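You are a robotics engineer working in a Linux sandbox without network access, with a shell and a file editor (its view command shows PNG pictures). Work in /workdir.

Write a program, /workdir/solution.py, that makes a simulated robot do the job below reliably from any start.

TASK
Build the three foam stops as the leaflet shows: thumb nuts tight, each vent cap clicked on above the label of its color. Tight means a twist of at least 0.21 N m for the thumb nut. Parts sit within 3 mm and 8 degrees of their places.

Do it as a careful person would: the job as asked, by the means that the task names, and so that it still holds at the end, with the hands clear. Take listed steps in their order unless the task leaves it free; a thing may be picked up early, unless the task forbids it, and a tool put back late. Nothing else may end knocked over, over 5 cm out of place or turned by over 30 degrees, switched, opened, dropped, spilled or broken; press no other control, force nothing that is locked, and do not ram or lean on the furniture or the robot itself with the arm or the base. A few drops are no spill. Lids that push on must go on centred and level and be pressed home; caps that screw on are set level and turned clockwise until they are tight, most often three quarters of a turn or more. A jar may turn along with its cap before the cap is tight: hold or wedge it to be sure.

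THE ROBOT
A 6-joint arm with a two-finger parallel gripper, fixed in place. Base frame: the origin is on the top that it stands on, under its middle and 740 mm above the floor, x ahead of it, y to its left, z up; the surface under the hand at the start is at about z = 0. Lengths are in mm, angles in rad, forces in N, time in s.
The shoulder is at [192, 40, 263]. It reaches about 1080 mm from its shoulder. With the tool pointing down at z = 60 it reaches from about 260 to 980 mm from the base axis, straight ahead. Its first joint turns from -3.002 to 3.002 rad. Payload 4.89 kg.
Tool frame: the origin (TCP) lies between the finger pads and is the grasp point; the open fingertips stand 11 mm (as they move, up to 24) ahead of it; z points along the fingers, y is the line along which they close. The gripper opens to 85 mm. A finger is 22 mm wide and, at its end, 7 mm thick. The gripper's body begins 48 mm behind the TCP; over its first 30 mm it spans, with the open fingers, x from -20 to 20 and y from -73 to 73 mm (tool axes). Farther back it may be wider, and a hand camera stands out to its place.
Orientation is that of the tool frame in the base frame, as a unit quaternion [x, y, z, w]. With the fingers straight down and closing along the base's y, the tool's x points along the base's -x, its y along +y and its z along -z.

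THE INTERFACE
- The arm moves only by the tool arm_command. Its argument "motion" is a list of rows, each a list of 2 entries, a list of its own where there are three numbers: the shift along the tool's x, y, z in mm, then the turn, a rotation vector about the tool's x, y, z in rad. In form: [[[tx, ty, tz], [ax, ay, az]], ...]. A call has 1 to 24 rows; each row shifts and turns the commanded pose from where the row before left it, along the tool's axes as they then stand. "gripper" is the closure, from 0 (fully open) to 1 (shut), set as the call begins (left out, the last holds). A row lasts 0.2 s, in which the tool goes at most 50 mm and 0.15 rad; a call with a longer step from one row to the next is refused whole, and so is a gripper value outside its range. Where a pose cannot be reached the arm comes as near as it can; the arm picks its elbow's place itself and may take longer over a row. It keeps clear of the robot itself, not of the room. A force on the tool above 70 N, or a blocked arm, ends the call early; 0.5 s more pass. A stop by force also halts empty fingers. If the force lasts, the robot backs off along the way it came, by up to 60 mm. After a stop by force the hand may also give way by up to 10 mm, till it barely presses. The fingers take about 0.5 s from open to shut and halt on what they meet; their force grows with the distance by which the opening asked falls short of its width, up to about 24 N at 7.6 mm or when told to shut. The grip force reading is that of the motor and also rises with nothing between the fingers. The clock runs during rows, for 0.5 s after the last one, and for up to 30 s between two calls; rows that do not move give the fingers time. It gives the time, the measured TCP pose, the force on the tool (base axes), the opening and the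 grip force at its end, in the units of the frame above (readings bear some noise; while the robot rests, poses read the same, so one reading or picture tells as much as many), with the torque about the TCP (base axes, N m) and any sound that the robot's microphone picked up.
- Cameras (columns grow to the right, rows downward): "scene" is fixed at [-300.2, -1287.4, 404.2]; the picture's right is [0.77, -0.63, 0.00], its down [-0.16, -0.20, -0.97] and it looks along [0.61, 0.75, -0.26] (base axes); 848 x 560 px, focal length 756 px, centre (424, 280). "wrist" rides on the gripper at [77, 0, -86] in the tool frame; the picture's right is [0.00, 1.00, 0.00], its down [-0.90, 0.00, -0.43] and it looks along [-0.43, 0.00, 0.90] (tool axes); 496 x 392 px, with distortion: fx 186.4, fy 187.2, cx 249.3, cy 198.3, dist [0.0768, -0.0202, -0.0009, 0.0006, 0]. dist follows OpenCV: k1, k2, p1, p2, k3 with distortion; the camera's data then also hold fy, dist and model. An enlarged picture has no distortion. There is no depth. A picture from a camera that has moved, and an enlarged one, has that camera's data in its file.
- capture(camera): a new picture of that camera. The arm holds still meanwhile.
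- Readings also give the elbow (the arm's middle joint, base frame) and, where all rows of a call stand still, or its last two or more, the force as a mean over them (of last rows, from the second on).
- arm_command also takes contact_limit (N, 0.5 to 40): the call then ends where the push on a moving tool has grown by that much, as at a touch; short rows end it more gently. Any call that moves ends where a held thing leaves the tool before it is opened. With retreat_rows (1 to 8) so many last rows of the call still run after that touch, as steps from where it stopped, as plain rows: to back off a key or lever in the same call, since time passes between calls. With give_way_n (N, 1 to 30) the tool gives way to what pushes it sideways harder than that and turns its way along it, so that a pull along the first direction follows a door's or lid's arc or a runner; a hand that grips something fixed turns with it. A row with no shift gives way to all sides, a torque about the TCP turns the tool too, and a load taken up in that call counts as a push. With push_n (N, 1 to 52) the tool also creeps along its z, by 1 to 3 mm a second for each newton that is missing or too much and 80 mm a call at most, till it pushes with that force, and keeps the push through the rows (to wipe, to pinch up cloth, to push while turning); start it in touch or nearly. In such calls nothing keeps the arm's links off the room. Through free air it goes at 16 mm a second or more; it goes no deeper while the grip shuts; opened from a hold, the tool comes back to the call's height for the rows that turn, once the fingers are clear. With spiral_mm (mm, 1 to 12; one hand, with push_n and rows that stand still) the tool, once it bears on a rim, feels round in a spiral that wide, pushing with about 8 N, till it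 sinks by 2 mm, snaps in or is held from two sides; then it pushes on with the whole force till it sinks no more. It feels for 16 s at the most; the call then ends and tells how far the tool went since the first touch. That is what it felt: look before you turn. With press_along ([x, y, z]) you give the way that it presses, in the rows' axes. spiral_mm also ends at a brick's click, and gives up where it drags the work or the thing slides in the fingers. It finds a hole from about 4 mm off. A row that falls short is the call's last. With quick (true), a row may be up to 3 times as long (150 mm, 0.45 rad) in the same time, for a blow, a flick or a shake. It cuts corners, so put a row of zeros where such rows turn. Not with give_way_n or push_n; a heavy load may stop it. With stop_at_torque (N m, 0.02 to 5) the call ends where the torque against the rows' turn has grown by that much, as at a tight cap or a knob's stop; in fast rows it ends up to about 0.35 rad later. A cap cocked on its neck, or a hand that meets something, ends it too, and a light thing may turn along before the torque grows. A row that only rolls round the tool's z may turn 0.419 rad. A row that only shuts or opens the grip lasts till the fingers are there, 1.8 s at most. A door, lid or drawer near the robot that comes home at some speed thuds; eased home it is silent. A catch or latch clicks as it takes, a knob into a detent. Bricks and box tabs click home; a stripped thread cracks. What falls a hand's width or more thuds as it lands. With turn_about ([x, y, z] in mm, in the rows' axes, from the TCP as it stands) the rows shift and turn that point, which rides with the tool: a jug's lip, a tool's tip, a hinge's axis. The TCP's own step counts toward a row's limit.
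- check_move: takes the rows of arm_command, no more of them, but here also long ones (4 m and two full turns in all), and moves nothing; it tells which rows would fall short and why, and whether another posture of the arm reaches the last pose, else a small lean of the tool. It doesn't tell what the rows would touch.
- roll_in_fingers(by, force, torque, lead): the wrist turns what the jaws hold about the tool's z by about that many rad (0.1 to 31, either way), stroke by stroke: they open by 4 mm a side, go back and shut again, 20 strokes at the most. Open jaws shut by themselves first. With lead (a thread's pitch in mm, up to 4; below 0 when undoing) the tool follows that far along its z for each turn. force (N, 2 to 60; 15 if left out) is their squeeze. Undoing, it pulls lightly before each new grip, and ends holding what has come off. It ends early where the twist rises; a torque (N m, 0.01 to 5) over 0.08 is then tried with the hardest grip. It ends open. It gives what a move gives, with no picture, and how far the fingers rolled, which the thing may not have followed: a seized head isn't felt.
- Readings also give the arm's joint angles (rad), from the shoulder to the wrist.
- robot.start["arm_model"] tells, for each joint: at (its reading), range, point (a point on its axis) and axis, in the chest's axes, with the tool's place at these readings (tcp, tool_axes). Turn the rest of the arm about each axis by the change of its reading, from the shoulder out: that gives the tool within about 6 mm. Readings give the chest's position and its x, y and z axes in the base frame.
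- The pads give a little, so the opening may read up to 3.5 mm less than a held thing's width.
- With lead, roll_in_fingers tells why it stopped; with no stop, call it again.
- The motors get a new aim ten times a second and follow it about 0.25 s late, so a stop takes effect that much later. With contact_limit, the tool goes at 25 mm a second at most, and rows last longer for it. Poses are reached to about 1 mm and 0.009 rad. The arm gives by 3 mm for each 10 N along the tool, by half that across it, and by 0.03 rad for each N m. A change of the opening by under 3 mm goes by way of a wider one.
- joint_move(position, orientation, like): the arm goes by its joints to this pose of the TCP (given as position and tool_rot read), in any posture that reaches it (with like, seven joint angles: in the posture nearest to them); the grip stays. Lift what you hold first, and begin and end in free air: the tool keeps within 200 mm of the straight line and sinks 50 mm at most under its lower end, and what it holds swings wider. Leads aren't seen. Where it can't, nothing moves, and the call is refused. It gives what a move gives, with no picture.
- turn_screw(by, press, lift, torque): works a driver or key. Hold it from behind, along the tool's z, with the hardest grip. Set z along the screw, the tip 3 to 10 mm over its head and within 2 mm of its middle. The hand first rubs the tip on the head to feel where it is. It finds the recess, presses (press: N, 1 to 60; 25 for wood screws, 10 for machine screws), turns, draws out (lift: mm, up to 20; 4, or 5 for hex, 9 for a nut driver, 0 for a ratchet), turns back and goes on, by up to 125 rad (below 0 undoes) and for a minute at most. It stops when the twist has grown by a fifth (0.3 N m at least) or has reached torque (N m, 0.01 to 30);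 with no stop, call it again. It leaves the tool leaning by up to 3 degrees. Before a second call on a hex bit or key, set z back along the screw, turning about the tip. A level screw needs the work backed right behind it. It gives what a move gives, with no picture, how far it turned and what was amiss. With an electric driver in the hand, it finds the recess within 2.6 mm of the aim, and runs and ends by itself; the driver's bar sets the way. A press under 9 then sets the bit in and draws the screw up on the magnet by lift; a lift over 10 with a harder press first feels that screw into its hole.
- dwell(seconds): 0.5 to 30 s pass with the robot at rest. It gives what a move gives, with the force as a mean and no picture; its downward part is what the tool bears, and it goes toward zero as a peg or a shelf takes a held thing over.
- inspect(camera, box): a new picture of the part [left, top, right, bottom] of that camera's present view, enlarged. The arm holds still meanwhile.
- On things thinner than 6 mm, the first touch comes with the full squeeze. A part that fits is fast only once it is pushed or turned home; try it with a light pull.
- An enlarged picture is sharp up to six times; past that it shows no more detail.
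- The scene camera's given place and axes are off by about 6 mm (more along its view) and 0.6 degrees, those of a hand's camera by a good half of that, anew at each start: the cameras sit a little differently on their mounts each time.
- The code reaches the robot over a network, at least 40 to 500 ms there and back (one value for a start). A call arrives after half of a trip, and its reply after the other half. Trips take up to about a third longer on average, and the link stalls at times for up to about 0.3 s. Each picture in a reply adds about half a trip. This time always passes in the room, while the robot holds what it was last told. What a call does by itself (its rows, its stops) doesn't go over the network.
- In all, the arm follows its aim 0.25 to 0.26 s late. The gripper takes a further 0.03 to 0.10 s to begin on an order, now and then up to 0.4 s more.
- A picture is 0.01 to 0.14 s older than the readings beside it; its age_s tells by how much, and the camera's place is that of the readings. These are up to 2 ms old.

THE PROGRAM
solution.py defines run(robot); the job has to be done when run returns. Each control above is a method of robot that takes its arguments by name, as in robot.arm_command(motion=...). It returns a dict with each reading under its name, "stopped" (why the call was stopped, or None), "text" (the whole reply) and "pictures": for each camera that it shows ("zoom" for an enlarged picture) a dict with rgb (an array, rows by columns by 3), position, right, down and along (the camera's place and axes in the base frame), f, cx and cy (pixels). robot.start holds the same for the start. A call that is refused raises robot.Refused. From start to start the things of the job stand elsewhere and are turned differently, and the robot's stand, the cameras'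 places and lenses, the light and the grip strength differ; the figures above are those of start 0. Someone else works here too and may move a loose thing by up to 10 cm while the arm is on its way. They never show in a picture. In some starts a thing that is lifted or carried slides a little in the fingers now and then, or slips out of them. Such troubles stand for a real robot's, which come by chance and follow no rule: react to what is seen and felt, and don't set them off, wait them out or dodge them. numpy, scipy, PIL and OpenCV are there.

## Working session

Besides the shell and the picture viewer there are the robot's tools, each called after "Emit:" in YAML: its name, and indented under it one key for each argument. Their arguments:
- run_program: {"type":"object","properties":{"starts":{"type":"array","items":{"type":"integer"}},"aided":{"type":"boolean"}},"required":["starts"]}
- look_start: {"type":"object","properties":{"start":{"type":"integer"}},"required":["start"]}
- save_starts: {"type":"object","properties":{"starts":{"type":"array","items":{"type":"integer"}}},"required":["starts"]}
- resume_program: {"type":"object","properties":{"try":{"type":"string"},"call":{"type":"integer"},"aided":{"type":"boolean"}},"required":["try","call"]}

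Start 0 reads:
clock: 0.0
position: [302.0, -335.8, 387.9]
tool_rot: [0.0, 1.0, 0.0, 0.0]
ft_force: [0.6, 0.1, 0.4]
wrist_torque: [0.01, -0.02, -0.01]
opening: 85.2
grasp_force: 0.0
joint angles: [-1.276, -0.232, 0.0, 1.922, 1.689, 1.571, -1.276]
elbow: [38.2, 95.7, 679.0]
chest position: [0.1, -0.2, 263.0]
chest axes: [[1.0, 0.0, 0.0], [0.0, 1.0, 0.0], [0.0, 0.0, 1.0]]
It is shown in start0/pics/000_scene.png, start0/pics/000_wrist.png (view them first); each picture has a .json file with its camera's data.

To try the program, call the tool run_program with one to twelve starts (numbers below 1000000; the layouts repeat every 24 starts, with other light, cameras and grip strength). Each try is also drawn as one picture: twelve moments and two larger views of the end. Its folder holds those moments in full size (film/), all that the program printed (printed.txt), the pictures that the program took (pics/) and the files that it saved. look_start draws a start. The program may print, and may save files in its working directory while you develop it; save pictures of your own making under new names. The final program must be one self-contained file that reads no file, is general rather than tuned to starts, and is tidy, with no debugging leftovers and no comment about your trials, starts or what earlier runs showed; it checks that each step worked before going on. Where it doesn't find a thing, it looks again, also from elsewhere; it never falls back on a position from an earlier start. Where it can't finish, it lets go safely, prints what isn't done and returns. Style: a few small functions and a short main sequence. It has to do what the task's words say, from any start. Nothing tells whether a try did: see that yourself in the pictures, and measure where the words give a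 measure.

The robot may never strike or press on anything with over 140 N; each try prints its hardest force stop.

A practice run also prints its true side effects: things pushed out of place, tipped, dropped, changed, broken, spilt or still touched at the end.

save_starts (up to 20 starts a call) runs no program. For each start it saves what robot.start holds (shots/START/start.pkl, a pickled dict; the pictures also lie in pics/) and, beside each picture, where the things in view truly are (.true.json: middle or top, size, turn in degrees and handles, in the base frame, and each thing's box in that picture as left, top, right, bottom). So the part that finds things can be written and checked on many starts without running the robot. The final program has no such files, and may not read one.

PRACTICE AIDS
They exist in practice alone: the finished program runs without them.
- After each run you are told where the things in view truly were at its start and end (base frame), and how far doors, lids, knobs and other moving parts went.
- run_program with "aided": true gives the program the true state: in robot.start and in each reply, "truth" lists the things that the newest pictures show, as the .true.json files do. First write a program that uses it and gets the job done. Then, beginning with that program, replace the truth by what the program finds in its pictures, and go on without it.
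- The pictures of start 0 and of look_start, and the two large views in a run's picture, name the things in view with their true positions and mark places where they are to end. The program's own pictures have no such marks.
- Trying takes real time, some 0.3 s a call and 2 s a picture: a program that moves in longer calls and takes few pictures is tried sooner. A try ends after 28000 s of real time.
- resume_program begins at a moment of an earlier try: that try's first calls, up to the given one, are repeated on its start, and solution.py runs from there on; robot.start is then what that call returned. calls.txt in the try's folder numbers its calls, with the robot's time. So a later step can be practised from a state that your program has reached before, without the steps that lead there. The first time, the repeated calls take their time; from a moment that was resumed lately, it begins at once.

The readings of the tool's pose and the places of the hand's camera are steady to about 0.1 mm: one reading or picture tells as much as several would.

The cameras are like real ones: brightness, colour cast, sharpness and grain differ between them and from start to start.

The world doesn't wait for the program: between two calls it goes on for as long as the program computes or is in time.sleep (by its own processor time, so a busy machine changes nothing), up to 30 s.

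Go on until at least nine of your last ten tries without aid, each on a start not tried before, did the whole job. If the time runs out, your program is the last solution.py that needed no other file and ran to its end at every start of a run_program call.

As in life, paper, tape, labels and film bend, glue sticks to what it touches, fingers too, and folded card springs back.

```bash
cd /workdir; ls -laR . | head -50; cat start0/pics/*.json; nproc; python3 -c "import numpy, scipy, cv2, PIL; print(numpy.__version__, scipy.__version__, cv2.__version__)"
```

```text
.:
total 16
drwxr-xr-x  4 agent agent 4096 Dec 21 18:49 .
drwxr-xr-x 22 root  root  4096 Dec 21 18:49 ..
drwxr-xr-x  2 agent agent 4096 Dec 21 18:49 pics
drwxr-xr-x  3 agent agent 4096 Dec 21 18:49 start0

./pics:
total 8
drwxr-xr-x 2 agent agent 4096 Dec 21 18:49 .
drwxr-xr-x 4 agent agent 4096 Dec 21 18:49 ..

./start0:
total 12
drwxr-xr-x 3 agent agent 4096 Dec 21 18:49 .
drwxr-xr-x 4 agent agent 4096 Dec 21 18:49 ..
drwxr-xr-x 2 agent agent 4096 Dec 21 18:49 pics

./start0/pics:
total 964
drwxr-xr-x 2 agent agent   4096 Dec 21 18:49 .
drwxr-xr-x 3 agent agent   4096 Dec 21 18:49 ..
-rw-r--r-- 1 agent agent    196 Jan  1  1970 000_scene.json
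-rw-r--r-- 1 agent agent 707209 Jan  1  1970 000_scene.png
-rw-r--r-- 1 agent agent    270 Jan  1  1970 000_wrist.json
-rw-r--r-- 1 agent agent 260319 Jan  1  1970 000_wrist.png
{"position": [-300.2, -1287.4, 404.2], "right": [0.7746, -0.6325, 0.0], "down": [-0.1614, -0.1976, -0.9669], "along": [0.6115, 0.749, -0.2551], "f": 755.9, "cx": 424.0, "cy": 280.0, "age_s": 0.03}{"position": [226.4, -335.4, 473.7], "right": [0.0013, 1.0, 0.0008], "down": [0.9023, -0.0015, 0.431], "along": [0.431, 0.0002, -0.9023], "f": 186.4, "cx": 249.3, "cy": 198.3, "fy": 187.2, "dist": [0.0768, -0.0202, -0.0009, 0.0006, 0], "model": "radial", "age_s": 0.018}2
2.3.5 1.16.1 4.12.0
```

View /workdir/start0/pics/000_scene.png

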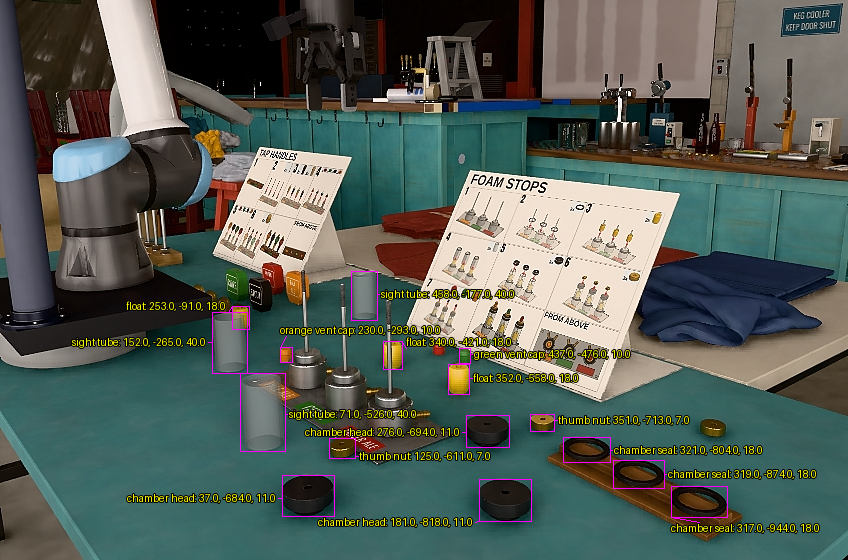

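View /workdir/start0/pics/000_wrist.png

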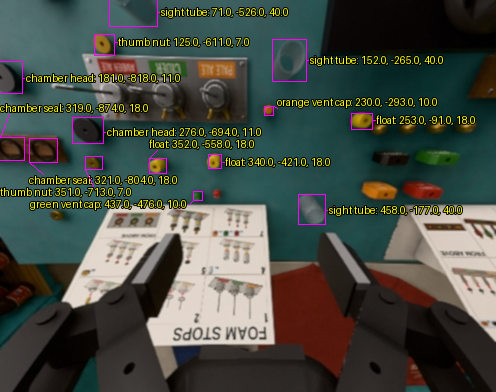

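```bash
cd /workdir; cat > solution.py <<'EOF'
import pickle
def run(robot):
    print({k:v for k,v in robot.start.items() if k not in('pictures',)})
    for box in ([400,160,700,370],[440,170,560,260],[510,185,680,275],[420,225,560,310],[490,245,660,330],[400,275,540,350],[470,295,640,385],[260,250,450,470],[540,420,740,540],[200,290,330,460],[420,330,570,460]):
        r=robot.inspect(camera="scene",box=box)
    print(r['text'])
    print({k:v for k,v in r.items() if k not in('pictures',)})
    print({k:v for k,v in r['pictures']['zoom'].items() if k!='rgb'}, r['pictures']['zoom']['rgb'].shape)
EOF
```

```text
(no output)
```

Emit:
run_program:
  starts: [0]
  aided: true

```text
start 0: the program ran to its end; ended at 1 s after 11 calls; force stops 0; side effects: none; picture: runs/001_start0/film.png
truly, at the start (base frame, mm): chamber seal middle [321.0, -804.0, 18.0], turned -92.0 degrees; float middle [352.0, -558.0, 18.0], turned -156.0 degrees; sight tube middle [71.0, -526.0, 40.0], turned 137.0 degrees; chamber head middle [37.0, -684.0, 11.0], turned -155.0 degrees; chamber seal middle [319.0, -874.0, 18.0], turned -92.0 degrees; float middle [340.0, -421.0, 18.0], turned -112.0 degrees; sight tube middle [152.0, -265.0, 40.0], turned -145.0 degrees; chamber head middle [181.0, -818.0, 11.0], turned 111.0 degrees; chamber seal middle [317.0, -944.0, 18.0], turned -92.0 degrees; float middle [253.0, -91.0, 18.0], turned 5.0 degrees; sight tube middle [458.0, -177.0, 40.0], turned -85.0 degrees; chamber head middle [276.0, -694.0, 11.0], turned -177.0 degrees; thumb nut middle [351.0, -713.0, 7.0], turned -94.0 degrees; orange vent cap middle [230.0, -293.0, 10.0], turned 151.0 degrees; thumb nut middle [125.0, -611.0, 7.0], turned -95.0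 degrees; green vent cap middle [437.0, -476.0, 10.0], turned 66.0 degrees
truly, at the end (base frame, mm): chamber seal middle [321.0, -804.0, 18.0], turned -92.0 degrees; float middle [352.0, -558.0, 18.0], turned -156.0 degrees; sight tube middle [71.0, -526.0, 40.0], turned 137.0 degrees; chamber head middle [37.0, -684.0, 11.0], turned -155.0 degrees; chamber seal middle [319.0, -874.0, 18.0], turned -92.0 degrees; float middle [340.0, -421.0, 18.0], turned -112.0 degrees; sight tube middle [152.0, -265.0, 40.0], turned -145.0 degrees; chamber head middle [181.0, -818.0, 11.0], turned 111.0 degrees; chamber seal middle [317.0, -944.0, 18.0], turned -92.0 degrees; float middle [253.0, -91.0, 18.0], turned 5.0 degrees; sight tube middle [458.0, -177.0, 40.0], turned -85.0 degrees; chamber head middle [276.0, -694.0, 11.0], turned -177.0 degrees; thumb nut middle [351.0, -713.0, 7.0], turned -94.0 degrees; orange vent cap middle [230.0, -293.0, 10.0], turned 151.0 degrees; thumb nut middle [125.0, -611.0, 7.0], turned -95.0 degrees; green vent cap middle [437.0, -476.0, 10.0], turned 66.0 degrees
s; it has an f, cx and cy of its own': '', 'truth': [{'name': 'chamber seal', 'centre': [321.0, -804.0, 18.0], 'size': [51.0, 51.0, 5.0], 'yaw': -92.0, 'tilt': 0, 'foot_top_z': [15.0, 20.0]}, {'name': 'float', 'centre': [352.0, -558.0, 18.0], 'size': [28.0, 27.0, 36.0], 'yaw': -156.0, 'tilt': 0, 'foot_top_z': [0.0, 36.0]}, {'name': 'sight tube', 'centre': [71.0, -526.0, 40.0], 'size': [46.0, 46.0, 80.0], 'yaw': 137.0, 'tilt': 0, 'foot_top_z': [0.0, 80.0]}, {'name': 'chamber head', 'centre': [37.0, -684.0, 11.0], 'size': [51.0, 51.0, 22.0], 'yaw': -155.0, 'tilt': 0, 'foot_top_z': [0.0, 22.0]}, {'name': 'chamber seal', 'centre': [319.0, -874.0, 18.0], 'size': [51.0, 51.0, 5.0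], 'yaw': -92.0, 'tilt': 0, 'foot_top_z': [15.0, 20.0]}, {'name': 'float', 'centre': [340.0, -421.0, 18.0], 'size': [28.0, 27.0, 36.0], 'yaw': -112.0, 'tilt': 0, 'foot_top_z': [0.0, 36.0]}, {'name': 'sight tube', 'centre': [152.0, -265.0, 40.0], 'size': [46.0, 46.0, 80.0], 'yaw': -145.0, 'tilt': 0, 'foot_top_z': [0.0, 80.0]}, {'name': 'chamber head', 'centre': [181.0, -818.0, 11.0], 'size': [51.0, 51.0, 22.0], 'yaw': 111.0, 'tilt': 0, 'foot_top_z': [0.0, 22.0]}, {'name': 'chamber seal', 'centre': [317.0, -944.0, 18.0], 'size': [51.0, 51.0, 5.0], 'yaw': -92.0, 'tilt': 0, 'foot_top_z': [15.0, 20.0]}, {'name': 'float', 'centre': [253.0, -91.0, 18.0], 'size': [28.0, 27.0, 36.0], 'yaw': 5.0, 'tilt': 0, 'foot_top_z': [0.0, 36.0]}, {'name': 'sight tube', 'centre': [458.0, -177.0, 40.0], 'size': [46.0, 46.0, 80.0], 'yaw': -85.0, 'tilt': 0, 'foot_top_z': [0.0, 80.0]}, {'name': 'chamber head', 'centre': [276.0, -694.0, 11.0], 'size': [51.0, 51.0, 22.0], 'yaw': -177.0, 'tilt': 0, 'foot_top_z': [0.0, 22.0]}, {'name': 'thumb nut', 'centre': [351.0, -713.0, 7.0], 'size': [29.0, 29.0, 13.0], 'yaw': -94.0, 'tilt': 0, 'foot_top_z': [0.0, 13.0]}, {'name': 'orange vent cap', 'centre': [230.0, -293.0, 10.0], 'size': [18.0, 18.0, 19.0], 'yaw': 151.0, 'tilt': 0, 'foot_top_z': [0.0, 19.0]}, {'name': 'thumb nut', 'centre': [125.0, -611.0, 7.0], 'size': [29.0, 29.0, 13.0], 'yaw': -95.0, 'tilt': 3, 'foot_top_z': [0.0, 14.0]}, {'name': 'green vent cap', 'centre': [437.0, -476.0, 10.0], 'size': [18.0, 18.0, 19.0], 'yaw': 66.0, 'tilt': 0, 'foot_top_z': [0.0, 19.0]}]}
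{'position': array([ -300.2, -1287.4,   404.2]), 'right': array([ 0.7746, -0.6325,  0.    ]), 'down': array([-0.1614, -0.1976, -0.9669]), 'along': array([ 0.6115,  0.749 , -0.2551]), 'f': 3256.3, 'cx': 118.2, 'cy': -215.4, 'age_s': 0.038} (560, 848, 3)
```

Emit:
save_starts:
  starts: [0,1,2,3,4,5,6,7,8,9,10,11]

```text
shots/0: start.pkl, pics/000_scene.true.json, pics/000_wrist.true.json
shots/1: start.pkl, pics/000_scene.true.json, pics/000_wrist.true.json
shots/2: start.pkl, pics/000_scene.true.json, pics/000_wrist.true.json
shots/3: start.pkl, pics/000_scene.true.json, pics/000_wrist.true.json
shots/4: start.pkl, pics/000_scene.true.json, pics/000_wrist.true.json
shots/5: start.pkl, pics/000_scene.true.json, pics/000_wrist.true.json
shots/6: start.pkl, pics/000_scene.true.json, pics/000_wrist.true.json
shots/7: start.pkl, pics/000_scene.true.json, pics/000_wrist.true.json
shots/8: start.pkl, pics/000_scene.true.json, pics/000_wrist.true.json
shots/9: start.pkl, pics/000_scene.true.json, pics/000_wrist.true.json
shots/10: start.pkl, pics/000_scene.true.json, pics/000_wrist.true.json
shots/11: start.pkl, pics/000_scene.true.json, pics/000_wrist.true.json
```

```bash
cd /workdir; ls -R runs | head -60; head -c 5000 runs/001_start0/printed.txt; echo; cat runs/001_start0/calls.txt; cat shots/0/pics/000_scene.true.json | head -c 3000
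```

```text
runs:
001_start0

runs/001_start0:
calls.txt
film
film.png
pics
printed.txt
solution.py

runs/001_start0/film:
00_0s.png
01_0s.png
02_0s.png
03_0s.png
04_0s.png
05_0s.png
06_1s.png
07_1s.png
08_1s.png
09_1s.png
10_1s.png
11_1s.png

runs/001_start0/pics:
000_scene.json
000_scene.png
000_wrist.json
000_wrist.png
001_zoom.json
001_zoom.png
002_zoom.json
002_zoom.png
003_zoom.json
003_zoom.png
004_zoom.json
004_zoom.png
005_zoom.json
005_zoom.png
006_zoom.json
006_zoom.png
007_zoom.json
007_zoom.png
008_zoom.json
008_zoom.png
009_zoom.json
009_zoom.png
010_zoom.json
010_zoom.png
011_zoom.json
011_zoom.png
{'stopped': None, 'text': 'clock: 0.0\nposition: [302.0, -335.8, 387.9]\ntool_rot: [0.0, 1.0, 0.0, 0.0]\nft_force: [0.6, 0.1, 0.4]\nwrist_torque: [0.01, -0.02, -0.01]\nopening: 85.2\ngrasp_force: 0.0\njoint angles: [-1.276, -0.232, 0.0, 1.922, 1.689, 1.571, -1.276]\nelbow: [38.2, 95.7, 679.0]\nchest position: [0.1, -0.2, 263.0]\nchest axes: [[1.0, 0.0, 0.0], [0.0, 1.0, 0.0], [0.0, 0.0, 1.0]]', 'clock': 0.0, 'position': [302.0, -335.8, 387.9], 'tool_rot': [0.0, 1.0, 0.0, 0.0], 'ft_force': [0.6, 0.1, 0.4], 'wrist_torque': [0.01, -0.02, -0.01], 'opening': 85.2, 'grasp_force': 0.0, 'joint angles': [-1.276, -0.232, 0.0, 1.922, 1.689, 1.571, -1.276], 'elbow': [38.2, 95.7, 679.0], 'chest position': [0.1, -0.2, 263.0], 'chest axes': [[1.0, 0.0, 0.0], [0.0, 1.0, 0.0], [0.0, 0.0, 1.0]], 'truth': [{'name': 'chamber seal', 'centre': [321.0, -804.0, 18.0], 'size': [51.0, 51.0, 5.0], 'yaw': -92.0, 'tilt': 0, 'foot_top_z': [15.0, 20.0]}, {'name': 'float', 'centre': [352.0, -558.0, 18.0], 'size': [28.0, 27.0, 36.0], 'yaw': -156.0, 'tilt': 0, 'foot_top_z': [0.0, 36.0]}, {'name': 'sight tube', 'centre': [71.0, -526.0, 40.0], 'size': [46.0, 46.0, 80.0], 'yaw': 137.0, 'tilt': 0, 'foot_top_z':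 [0.0, 80.0]}, {'name': 'chamber head', 'centre': [37.0, -684.0, 11.0], 'size': [51.0, 51.0, 22.0], 'yaw': -155.0, 'tilt': 0, 'foot_top_z': [0.0, 22.0]}, {'name': 'chamber seal', 'centre': [319.0, -874.0, 18.0], 'size': [51.0, 51.0, 5.0], 'yaw': -92.0, 'tilt': 0, 'foot_top_z': [15.0, 20.0]}, {'name': 'float', 'centre': [340.0, -421.0, 18.0], 'size': [28.0, 27.0, 36.0], 'yaw': -112.0, 'tilt': 0, 'foot_top_z': [0.0, 36.0]}, {'name': 'sight tube', 'centre': [152.0, -265.0, 40.0], 'size': [46.0, 46.0, 80.0], 'yaw': -145.0, 'tilt': 0, 'foot_top_z': [0.0, 80.0]}, {'name': 'chamber head', 'centre': [181.0, -818.0, 11.0], 'size': [51.0, 51.0, 22.0], 'yaw': 111.0, 'tilt': 0, 'foot_top_z': [0.0, 22.0]}, {'name': 'chamber seal', 'centre': [317.0, -944.0, 18.0], 'size': [51.0, 51.0, 5.0], 'yaw': -92.0, 'tilt': 0, 'foot_top_z': [15.0, 20.0]}, {'name': 'float', 'centre': [253.0, -91.0, 18.0], 'size': [28.0, 27.0, 36.0], 'yaw': 5.0, 'tilt': 0, 'foot_top_z': [0.0, 36.0]}, {'name': 'sight tube', 'centre': [458.0, -177.0, 40.0], 'size': [46.0, 46.0, 80.0], 'yaw': -85.0, 'tilt': 0, 'foot_top_z': [0.0, 80.0]}, {'name': 'chamber head', 'centre': [276.0, -694.0, 11.0], 'size': [51.0, 51.0, 22.0], 'yaw': -177.0, 'tilt': 0, 'foot_top_z': [0.0, 22.0]}, {'name': 'thumb nut', 'centre': [351.0, -713.0, 7.0], 'size': [29.0, 29.0, 13.0], 'yaw': -94.0, 'tilt': 0, 'foot_top_z': [0.0, 13.0]}, {'name': 'orange vent cap', 'centre': [230.0, -293.0, 10.0], 'size': [18.0, 18.0, 19.0], 'yaw': 151.0, 'tilt': 0, 'foot_top_z': [0.0, 19.0]}, {'name': 'thumb nut', 'centre': [125.0, -611.0, 7.0], 'size': [29.0, 29.0, 13.0], 'yaw': -95.0, 'tilt': 3, 'foot_top_z': [0.0, 14.0]}, {'name': 'green vent cap', 'centre': [437.0, -476.0, 10.0], 'size': [18.0, 18.0, 19.0], 'yaw': 66.0, 'tilt': 0, 'foot_top_z': [0.0, 19.0]}],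 'arm_model': {'at': [-1.27549, -0.23143, 0.0, 1.92143, 1.69, 1.57097, -1.27531], 'range': [[-2.96706, 2.96706], [-1.65806, 1.95477], [0.0, 0.0], [0.03491, 2.86234], [-1.15192, 4.76475], [-2.96706, 2.96706], [-3.05433, 3.05433]], 'point': [[60.0, 0.0, 0.0], [192.0, 40.2, 0.0], [192.0, 40.2, 0.0], [38.3, 95.3, 413.7], [151.6, -277.1, 367.1], [273.1, -240.1, 367.1], [302.2, -335.8, 267.1]], 'axis': [[0.0, 0.0, 1.0], [0.9567, 0.2911, 0.0], [0.0, 0.0, 0.0], [0.9567, 0.2911, 0.0], [-0.9567, -0.2911, 0.0], [-0.2911, 0.9567, -0.0001], [-0.0001, -0.0002, -1.0]], 'slides': [False, False, False, False, False, False, False], 'tcp': [302.2, -335.8, 125.1], 'tool_axes': [[-1.0, 0.0001, 0.0001], [0.0, 1.0, -0.0002], [-0.0001, -0.0002, -1.0]]}}
4.31 times; it has an f, cx and cy of its own
{'stopped': None, 'text': '4.31 times; it has an f, cx and cy of its own', '4.31 times; it has an f, cx and cy of its own': '', 'truth': [{'name': 'chamber seal', 'centre': [321.0, -804.0, 18.0], 'size': [51.0, 51.0, 5.0], 'yaw': -92.0, 'tilt': 0, 'foot_top_z': [15.0, 20.0]}, {'name': 'float', 'centre': [352.0, -558.0, 18.0], 'size': [28.0, 27.0, 36.0], 'yaw': -156.0, 'tilt': 0, 'foot_top_z': [0.0, 36.0]}, {'name': 'sight tube', 'centre': [71.0, -526.0, 40.0], 'size': [46.0, 46.0, 80.0], 'yaw': 137.0, 'tilt': 0, 'foot_top_z': [0.0, 80.0]}, {'name': 'chamber head', 'centre': [37.0, -684.0, 11.0], 'size': [51.0, 51.0, 22.0], 'yaw': -155.0, 'tilt': 0, 'foot_top_z': [0.0, 22.0]}, {'name': 'chamber seal', 'centre': [319.0, -874.0, 18.0], 'size': [51.0, 51.0, 5.0], 'yaw': -92.0, 'tilt': 0, 'foot_top_z': [15.0, 20.0]}, {'name': 'float', 'centre': [340.0, -421.0, 18.0], 'size': [28.0, 27.0, 36.0], 'yaw': -112.0, 'tilt': 0, 'foot_top_z': [0.0, 36.0]}, {'name': 'sight tube', 'centre': [152.0, -265.0, 40.0], 'size':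 [46.0, 46.0, 80.0], 'yaw': -145.0, 'tilt': 0, 'foot_top_z': [0.0, 80.0]}, {'name': 'chamber head', 'centre': [181.0, -818.0, 11.0], 'size': [51.0, 51.0, 22.0], 'yaw': 111.0, 'tilt': 0, 'foot_top_z': [0.
1 0.1 s inspect
2 0.2 s inspect
3 0.3 s inspect
4 0.5 s inspect
5 0.6 s inspect
6 0.7 s inspect
7 0.8 s inspect
8 0.9 s inspect
9 1.0 s inspect
10 1.1 s inspect
11 1.2 s inspect
{"time_s": 0.0, "things": [{"name": "chamber seal", "centre": [321.0, -804.0, 18.0], "size": [51.0, 51.0, 5.0], "yaw": -92.0, "tilt": 0, "foot_top_z": [15.0, 20.0], "box": [563, 437, 610, 462]}, {"name": "float", "centre": [352.0, -558.0, 18.0], "size": [28.0, 27.0, 36.0], "yaw": -156.0, "tilt": 0, "foot_top_z": [0.0, 36.0], "box": [448, 364, 469, 394]}, {"name": "sight tube", "centre": [71.0, -526.0, 40.0], "size": [46.0, 46.0, 80.0], "yaw": 137.0, "tilt": 0, "foot_top_z": [0.0, 80.0], "box": [240, 373, 285, 451]}, {"name": "chamber head", "centre": [37.0, -684.0, 11.0], "size": [51.0, 51.0, 22.0], "yaw": -155.0, "tilt": 0, "foot_top_z": [0.0, 22.0], "box": [282, 475, 334, 516]}, {"name": "chamber seal", "centre": [319.0, -874.0, 18.0], "size": [51.0, 51.0, 5.0], "yaw": -92.0, "tilt": 0, "foot_top_z": [15.0, 20.0], "box": [613, 460, 664, 488]}, {"name": "float", "centre": [340.0, -421.0, 18.0], "size": [28.0, 27.0, 36.0], "yaw": -112.0, "tilt": 0, "foot_top_z": [0.0, 36.0], "box": [383, 341, 402, 369]}, {"name": "sight tube", "centre": [152.0, -265.0, 40.0], "size": [46.0, 46.0, 80.0], "yaw": -145.0, "tilt": 0, "foot_top_z": [0.0, 80.0], "box": [212, 312, 247, 373]}, {"name": "chamber head", "centre": [181.0, -818.0, 11.0], "size": [51.0, 51.0, 22.0], "yaw": 111.0, "tilt": 0, "foot_top_z": [0.0, 22.0], "box": [479, 479, 531, 521]}, {"name": "chamber seal", "centre": [317.0, -944.0, 18.0], "size":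 [51.0, 51.0, 5.0], "yaw": -92.0, "tilt": 0, "foot_top_z": [15.0, 20.0], "box": [671, 486, 727, 517]}, {"name": "float", "centre": [253.0, -91.0, 18.0], "size": [28.0, 27.0, 36.0], "yaw": 5.0, "tilt": 0, "foot_top_z": [0.0, 36.0], "box": [232, 306, 249, 329]}, {"name": "sight tube", "centre": [458.0, -177.0, 40.0], "size": [46.0, 46.0, 80.0], "yaw": -85.0, "tilt": 0, "foot_top_z": [0.0, 80.0], "box": [351, 271, 377, 320]}, {"name": "chamber head", "centre": [276.0, -694.0, 11.0], "size": [51.0, 51.0, 22.0], "yaw": -177.0, "tilt": 0, "foot_top_z": [0.0, 22.0], "box": [466, 415, 509, 447]}, {"name": "thumb nut", "centre": [351.0, -713.0, 7.0], "size": [29.0, 29.0, 13.0], "yaw": -94.0, "tilt": 0, "foot_top_z": [0.0, 13.0], "box": [530, 414, 554, 431]}, {"name": "orange vent cap", "centre": [230.0, -293.0, 10.0], "size": [18.0, 18.0, 19.0], "yaw": 151.0, "tilt": 0, "foot_top_z": [0.0, 19.0], "box": [280, 347, 292, 362]}, {"name": "thumb nut", "centre": [125.0, -611.0, 7.0], "size": [29.0, 29.0, 13.0], "yaw": -95.0, "tilt": 3, "foot_top_z": [0.0, 14.0], "box": [329, 438, 355, 458]}, {"name": "green vent cap", "centre": [437.0, -476.0, 10.0], "size": [18.0, 18.0, 19.0], "yaw": 66.0, "tilt": 0, "foot_top_z": [0.0, 19.0], "box": [459, 348, 470, 363]}]}
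```

View /workdir/runs/001_start0/pics/001_zoom.png

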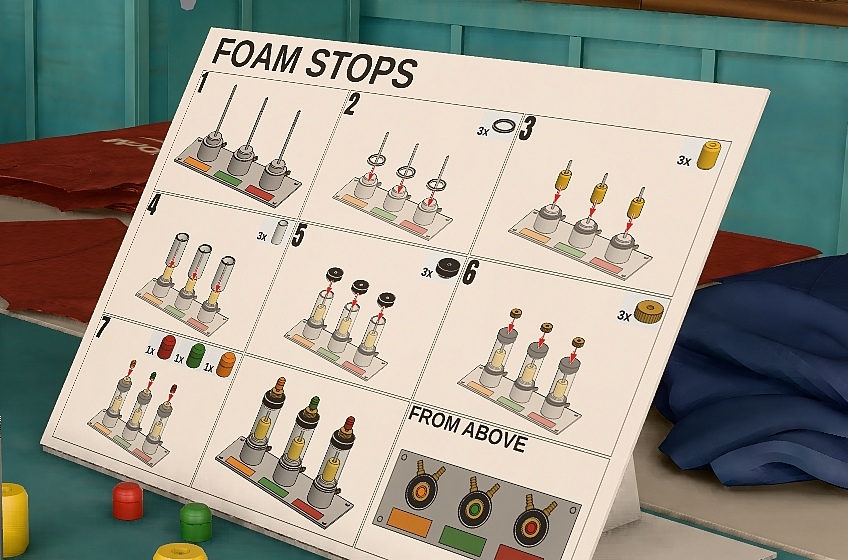

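View /workdir/runs/001_start0/pics/003_zoom.png

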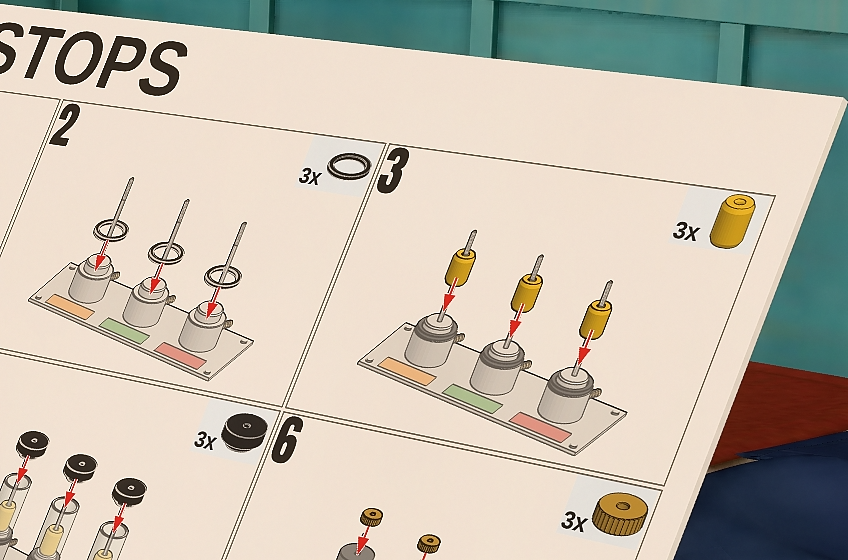

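View /workdir/runs/001_start0/pics/005_zoom.png

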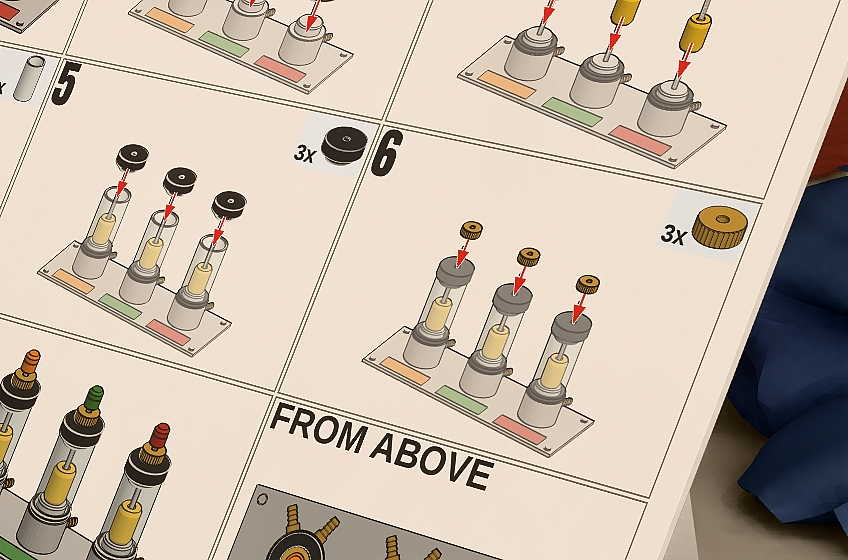

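View /workdir/runs/001_start0/pics/007_zoom.png

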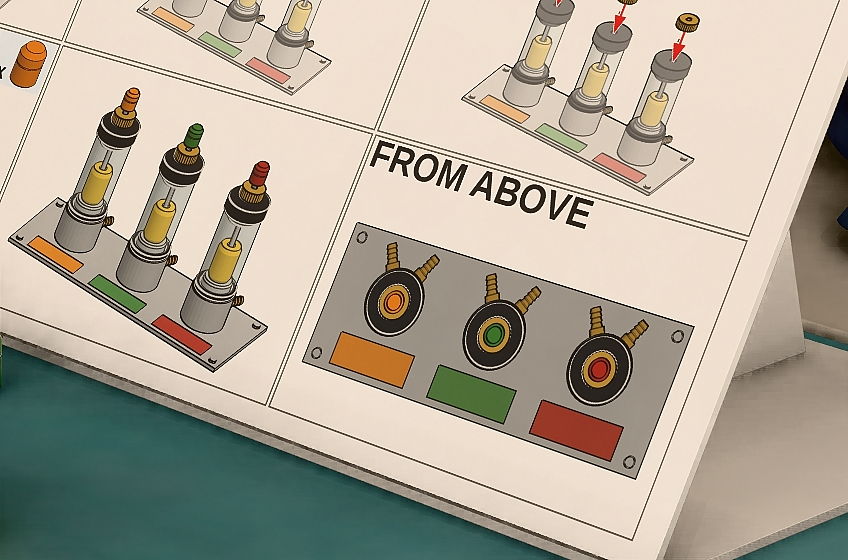

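View /workdir/runs/001_start0/pics/008_zoom.png

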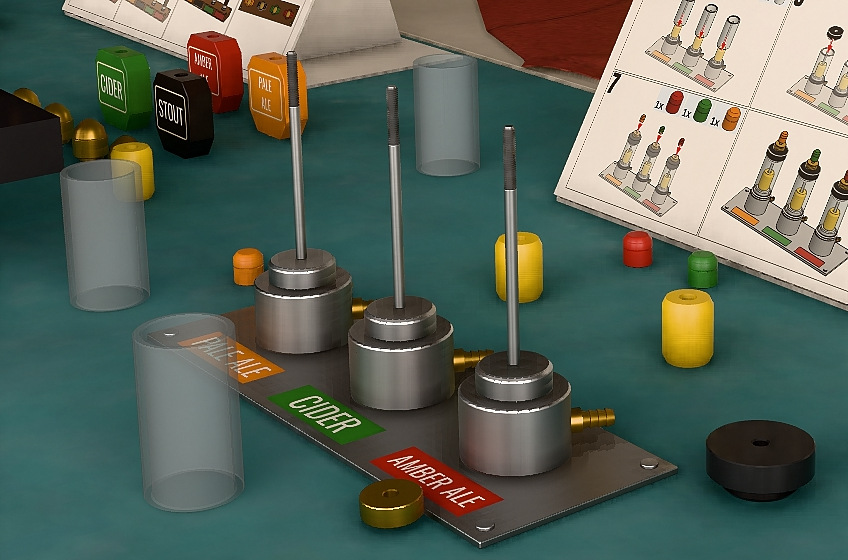

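View /workdir/runs/001_start0/pics/009_zoom.png

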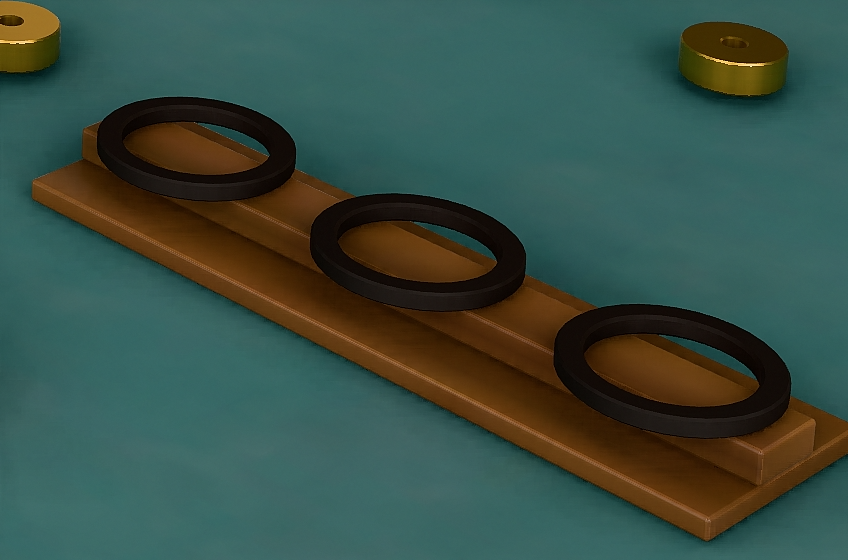

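```bash
cd /workdir; ls shots/1 shots/1/pics; mkdir -p dev; cat > dev/mont.py <<'EOF'
import sys, numpy as np
from PIL import Image
def mont(files, cols, out, scale=1.0):
    ims=[Image.open(f).convert('RGB') for f in files]
    w=max(i.width for i in ims); h=max(i.height for i in ims)
    w=int(w*scale);h=int(h*scale)
    rows=(len(ims)+cols-1)//cols
    M=Image.new('RGB',(w*cols,h*rows))
    for k,i in enumerate(ims):
        M.paste(i.resize((int(i.width*scale),int(i.height*scale)),Image.LANCZOS),((k%cols)*w,(k//cols)*h))
    M.save(out)
if __name__=='__main__':
    mont(sys.argv[4:],int(sys.argv[2]),sys.argv[1],float(sys.argv[3]))
EOF
python3 dev/mont.py dev/m1.png 2 1 shots/{1,2,3,4,5,6}/pics/000_scene.png; python3 dev/mont.py dev/m2.png 2 1 shots/{7,8,9,10,11,0}/pics/000_scene.png;  python3 dev/mont.py dev/m3.png 4 1 shots/{0,1,2,3,4,5,6,7,8,9,10,11}/pics/000_wrist.png
```

```text
shots/1:
pics
start.pkl

shots/1/pics:
000_scene.json
000_scene.png
000_scene.true.json
000_wrist.json
000_wrist.png
000_wrist.true.json
```

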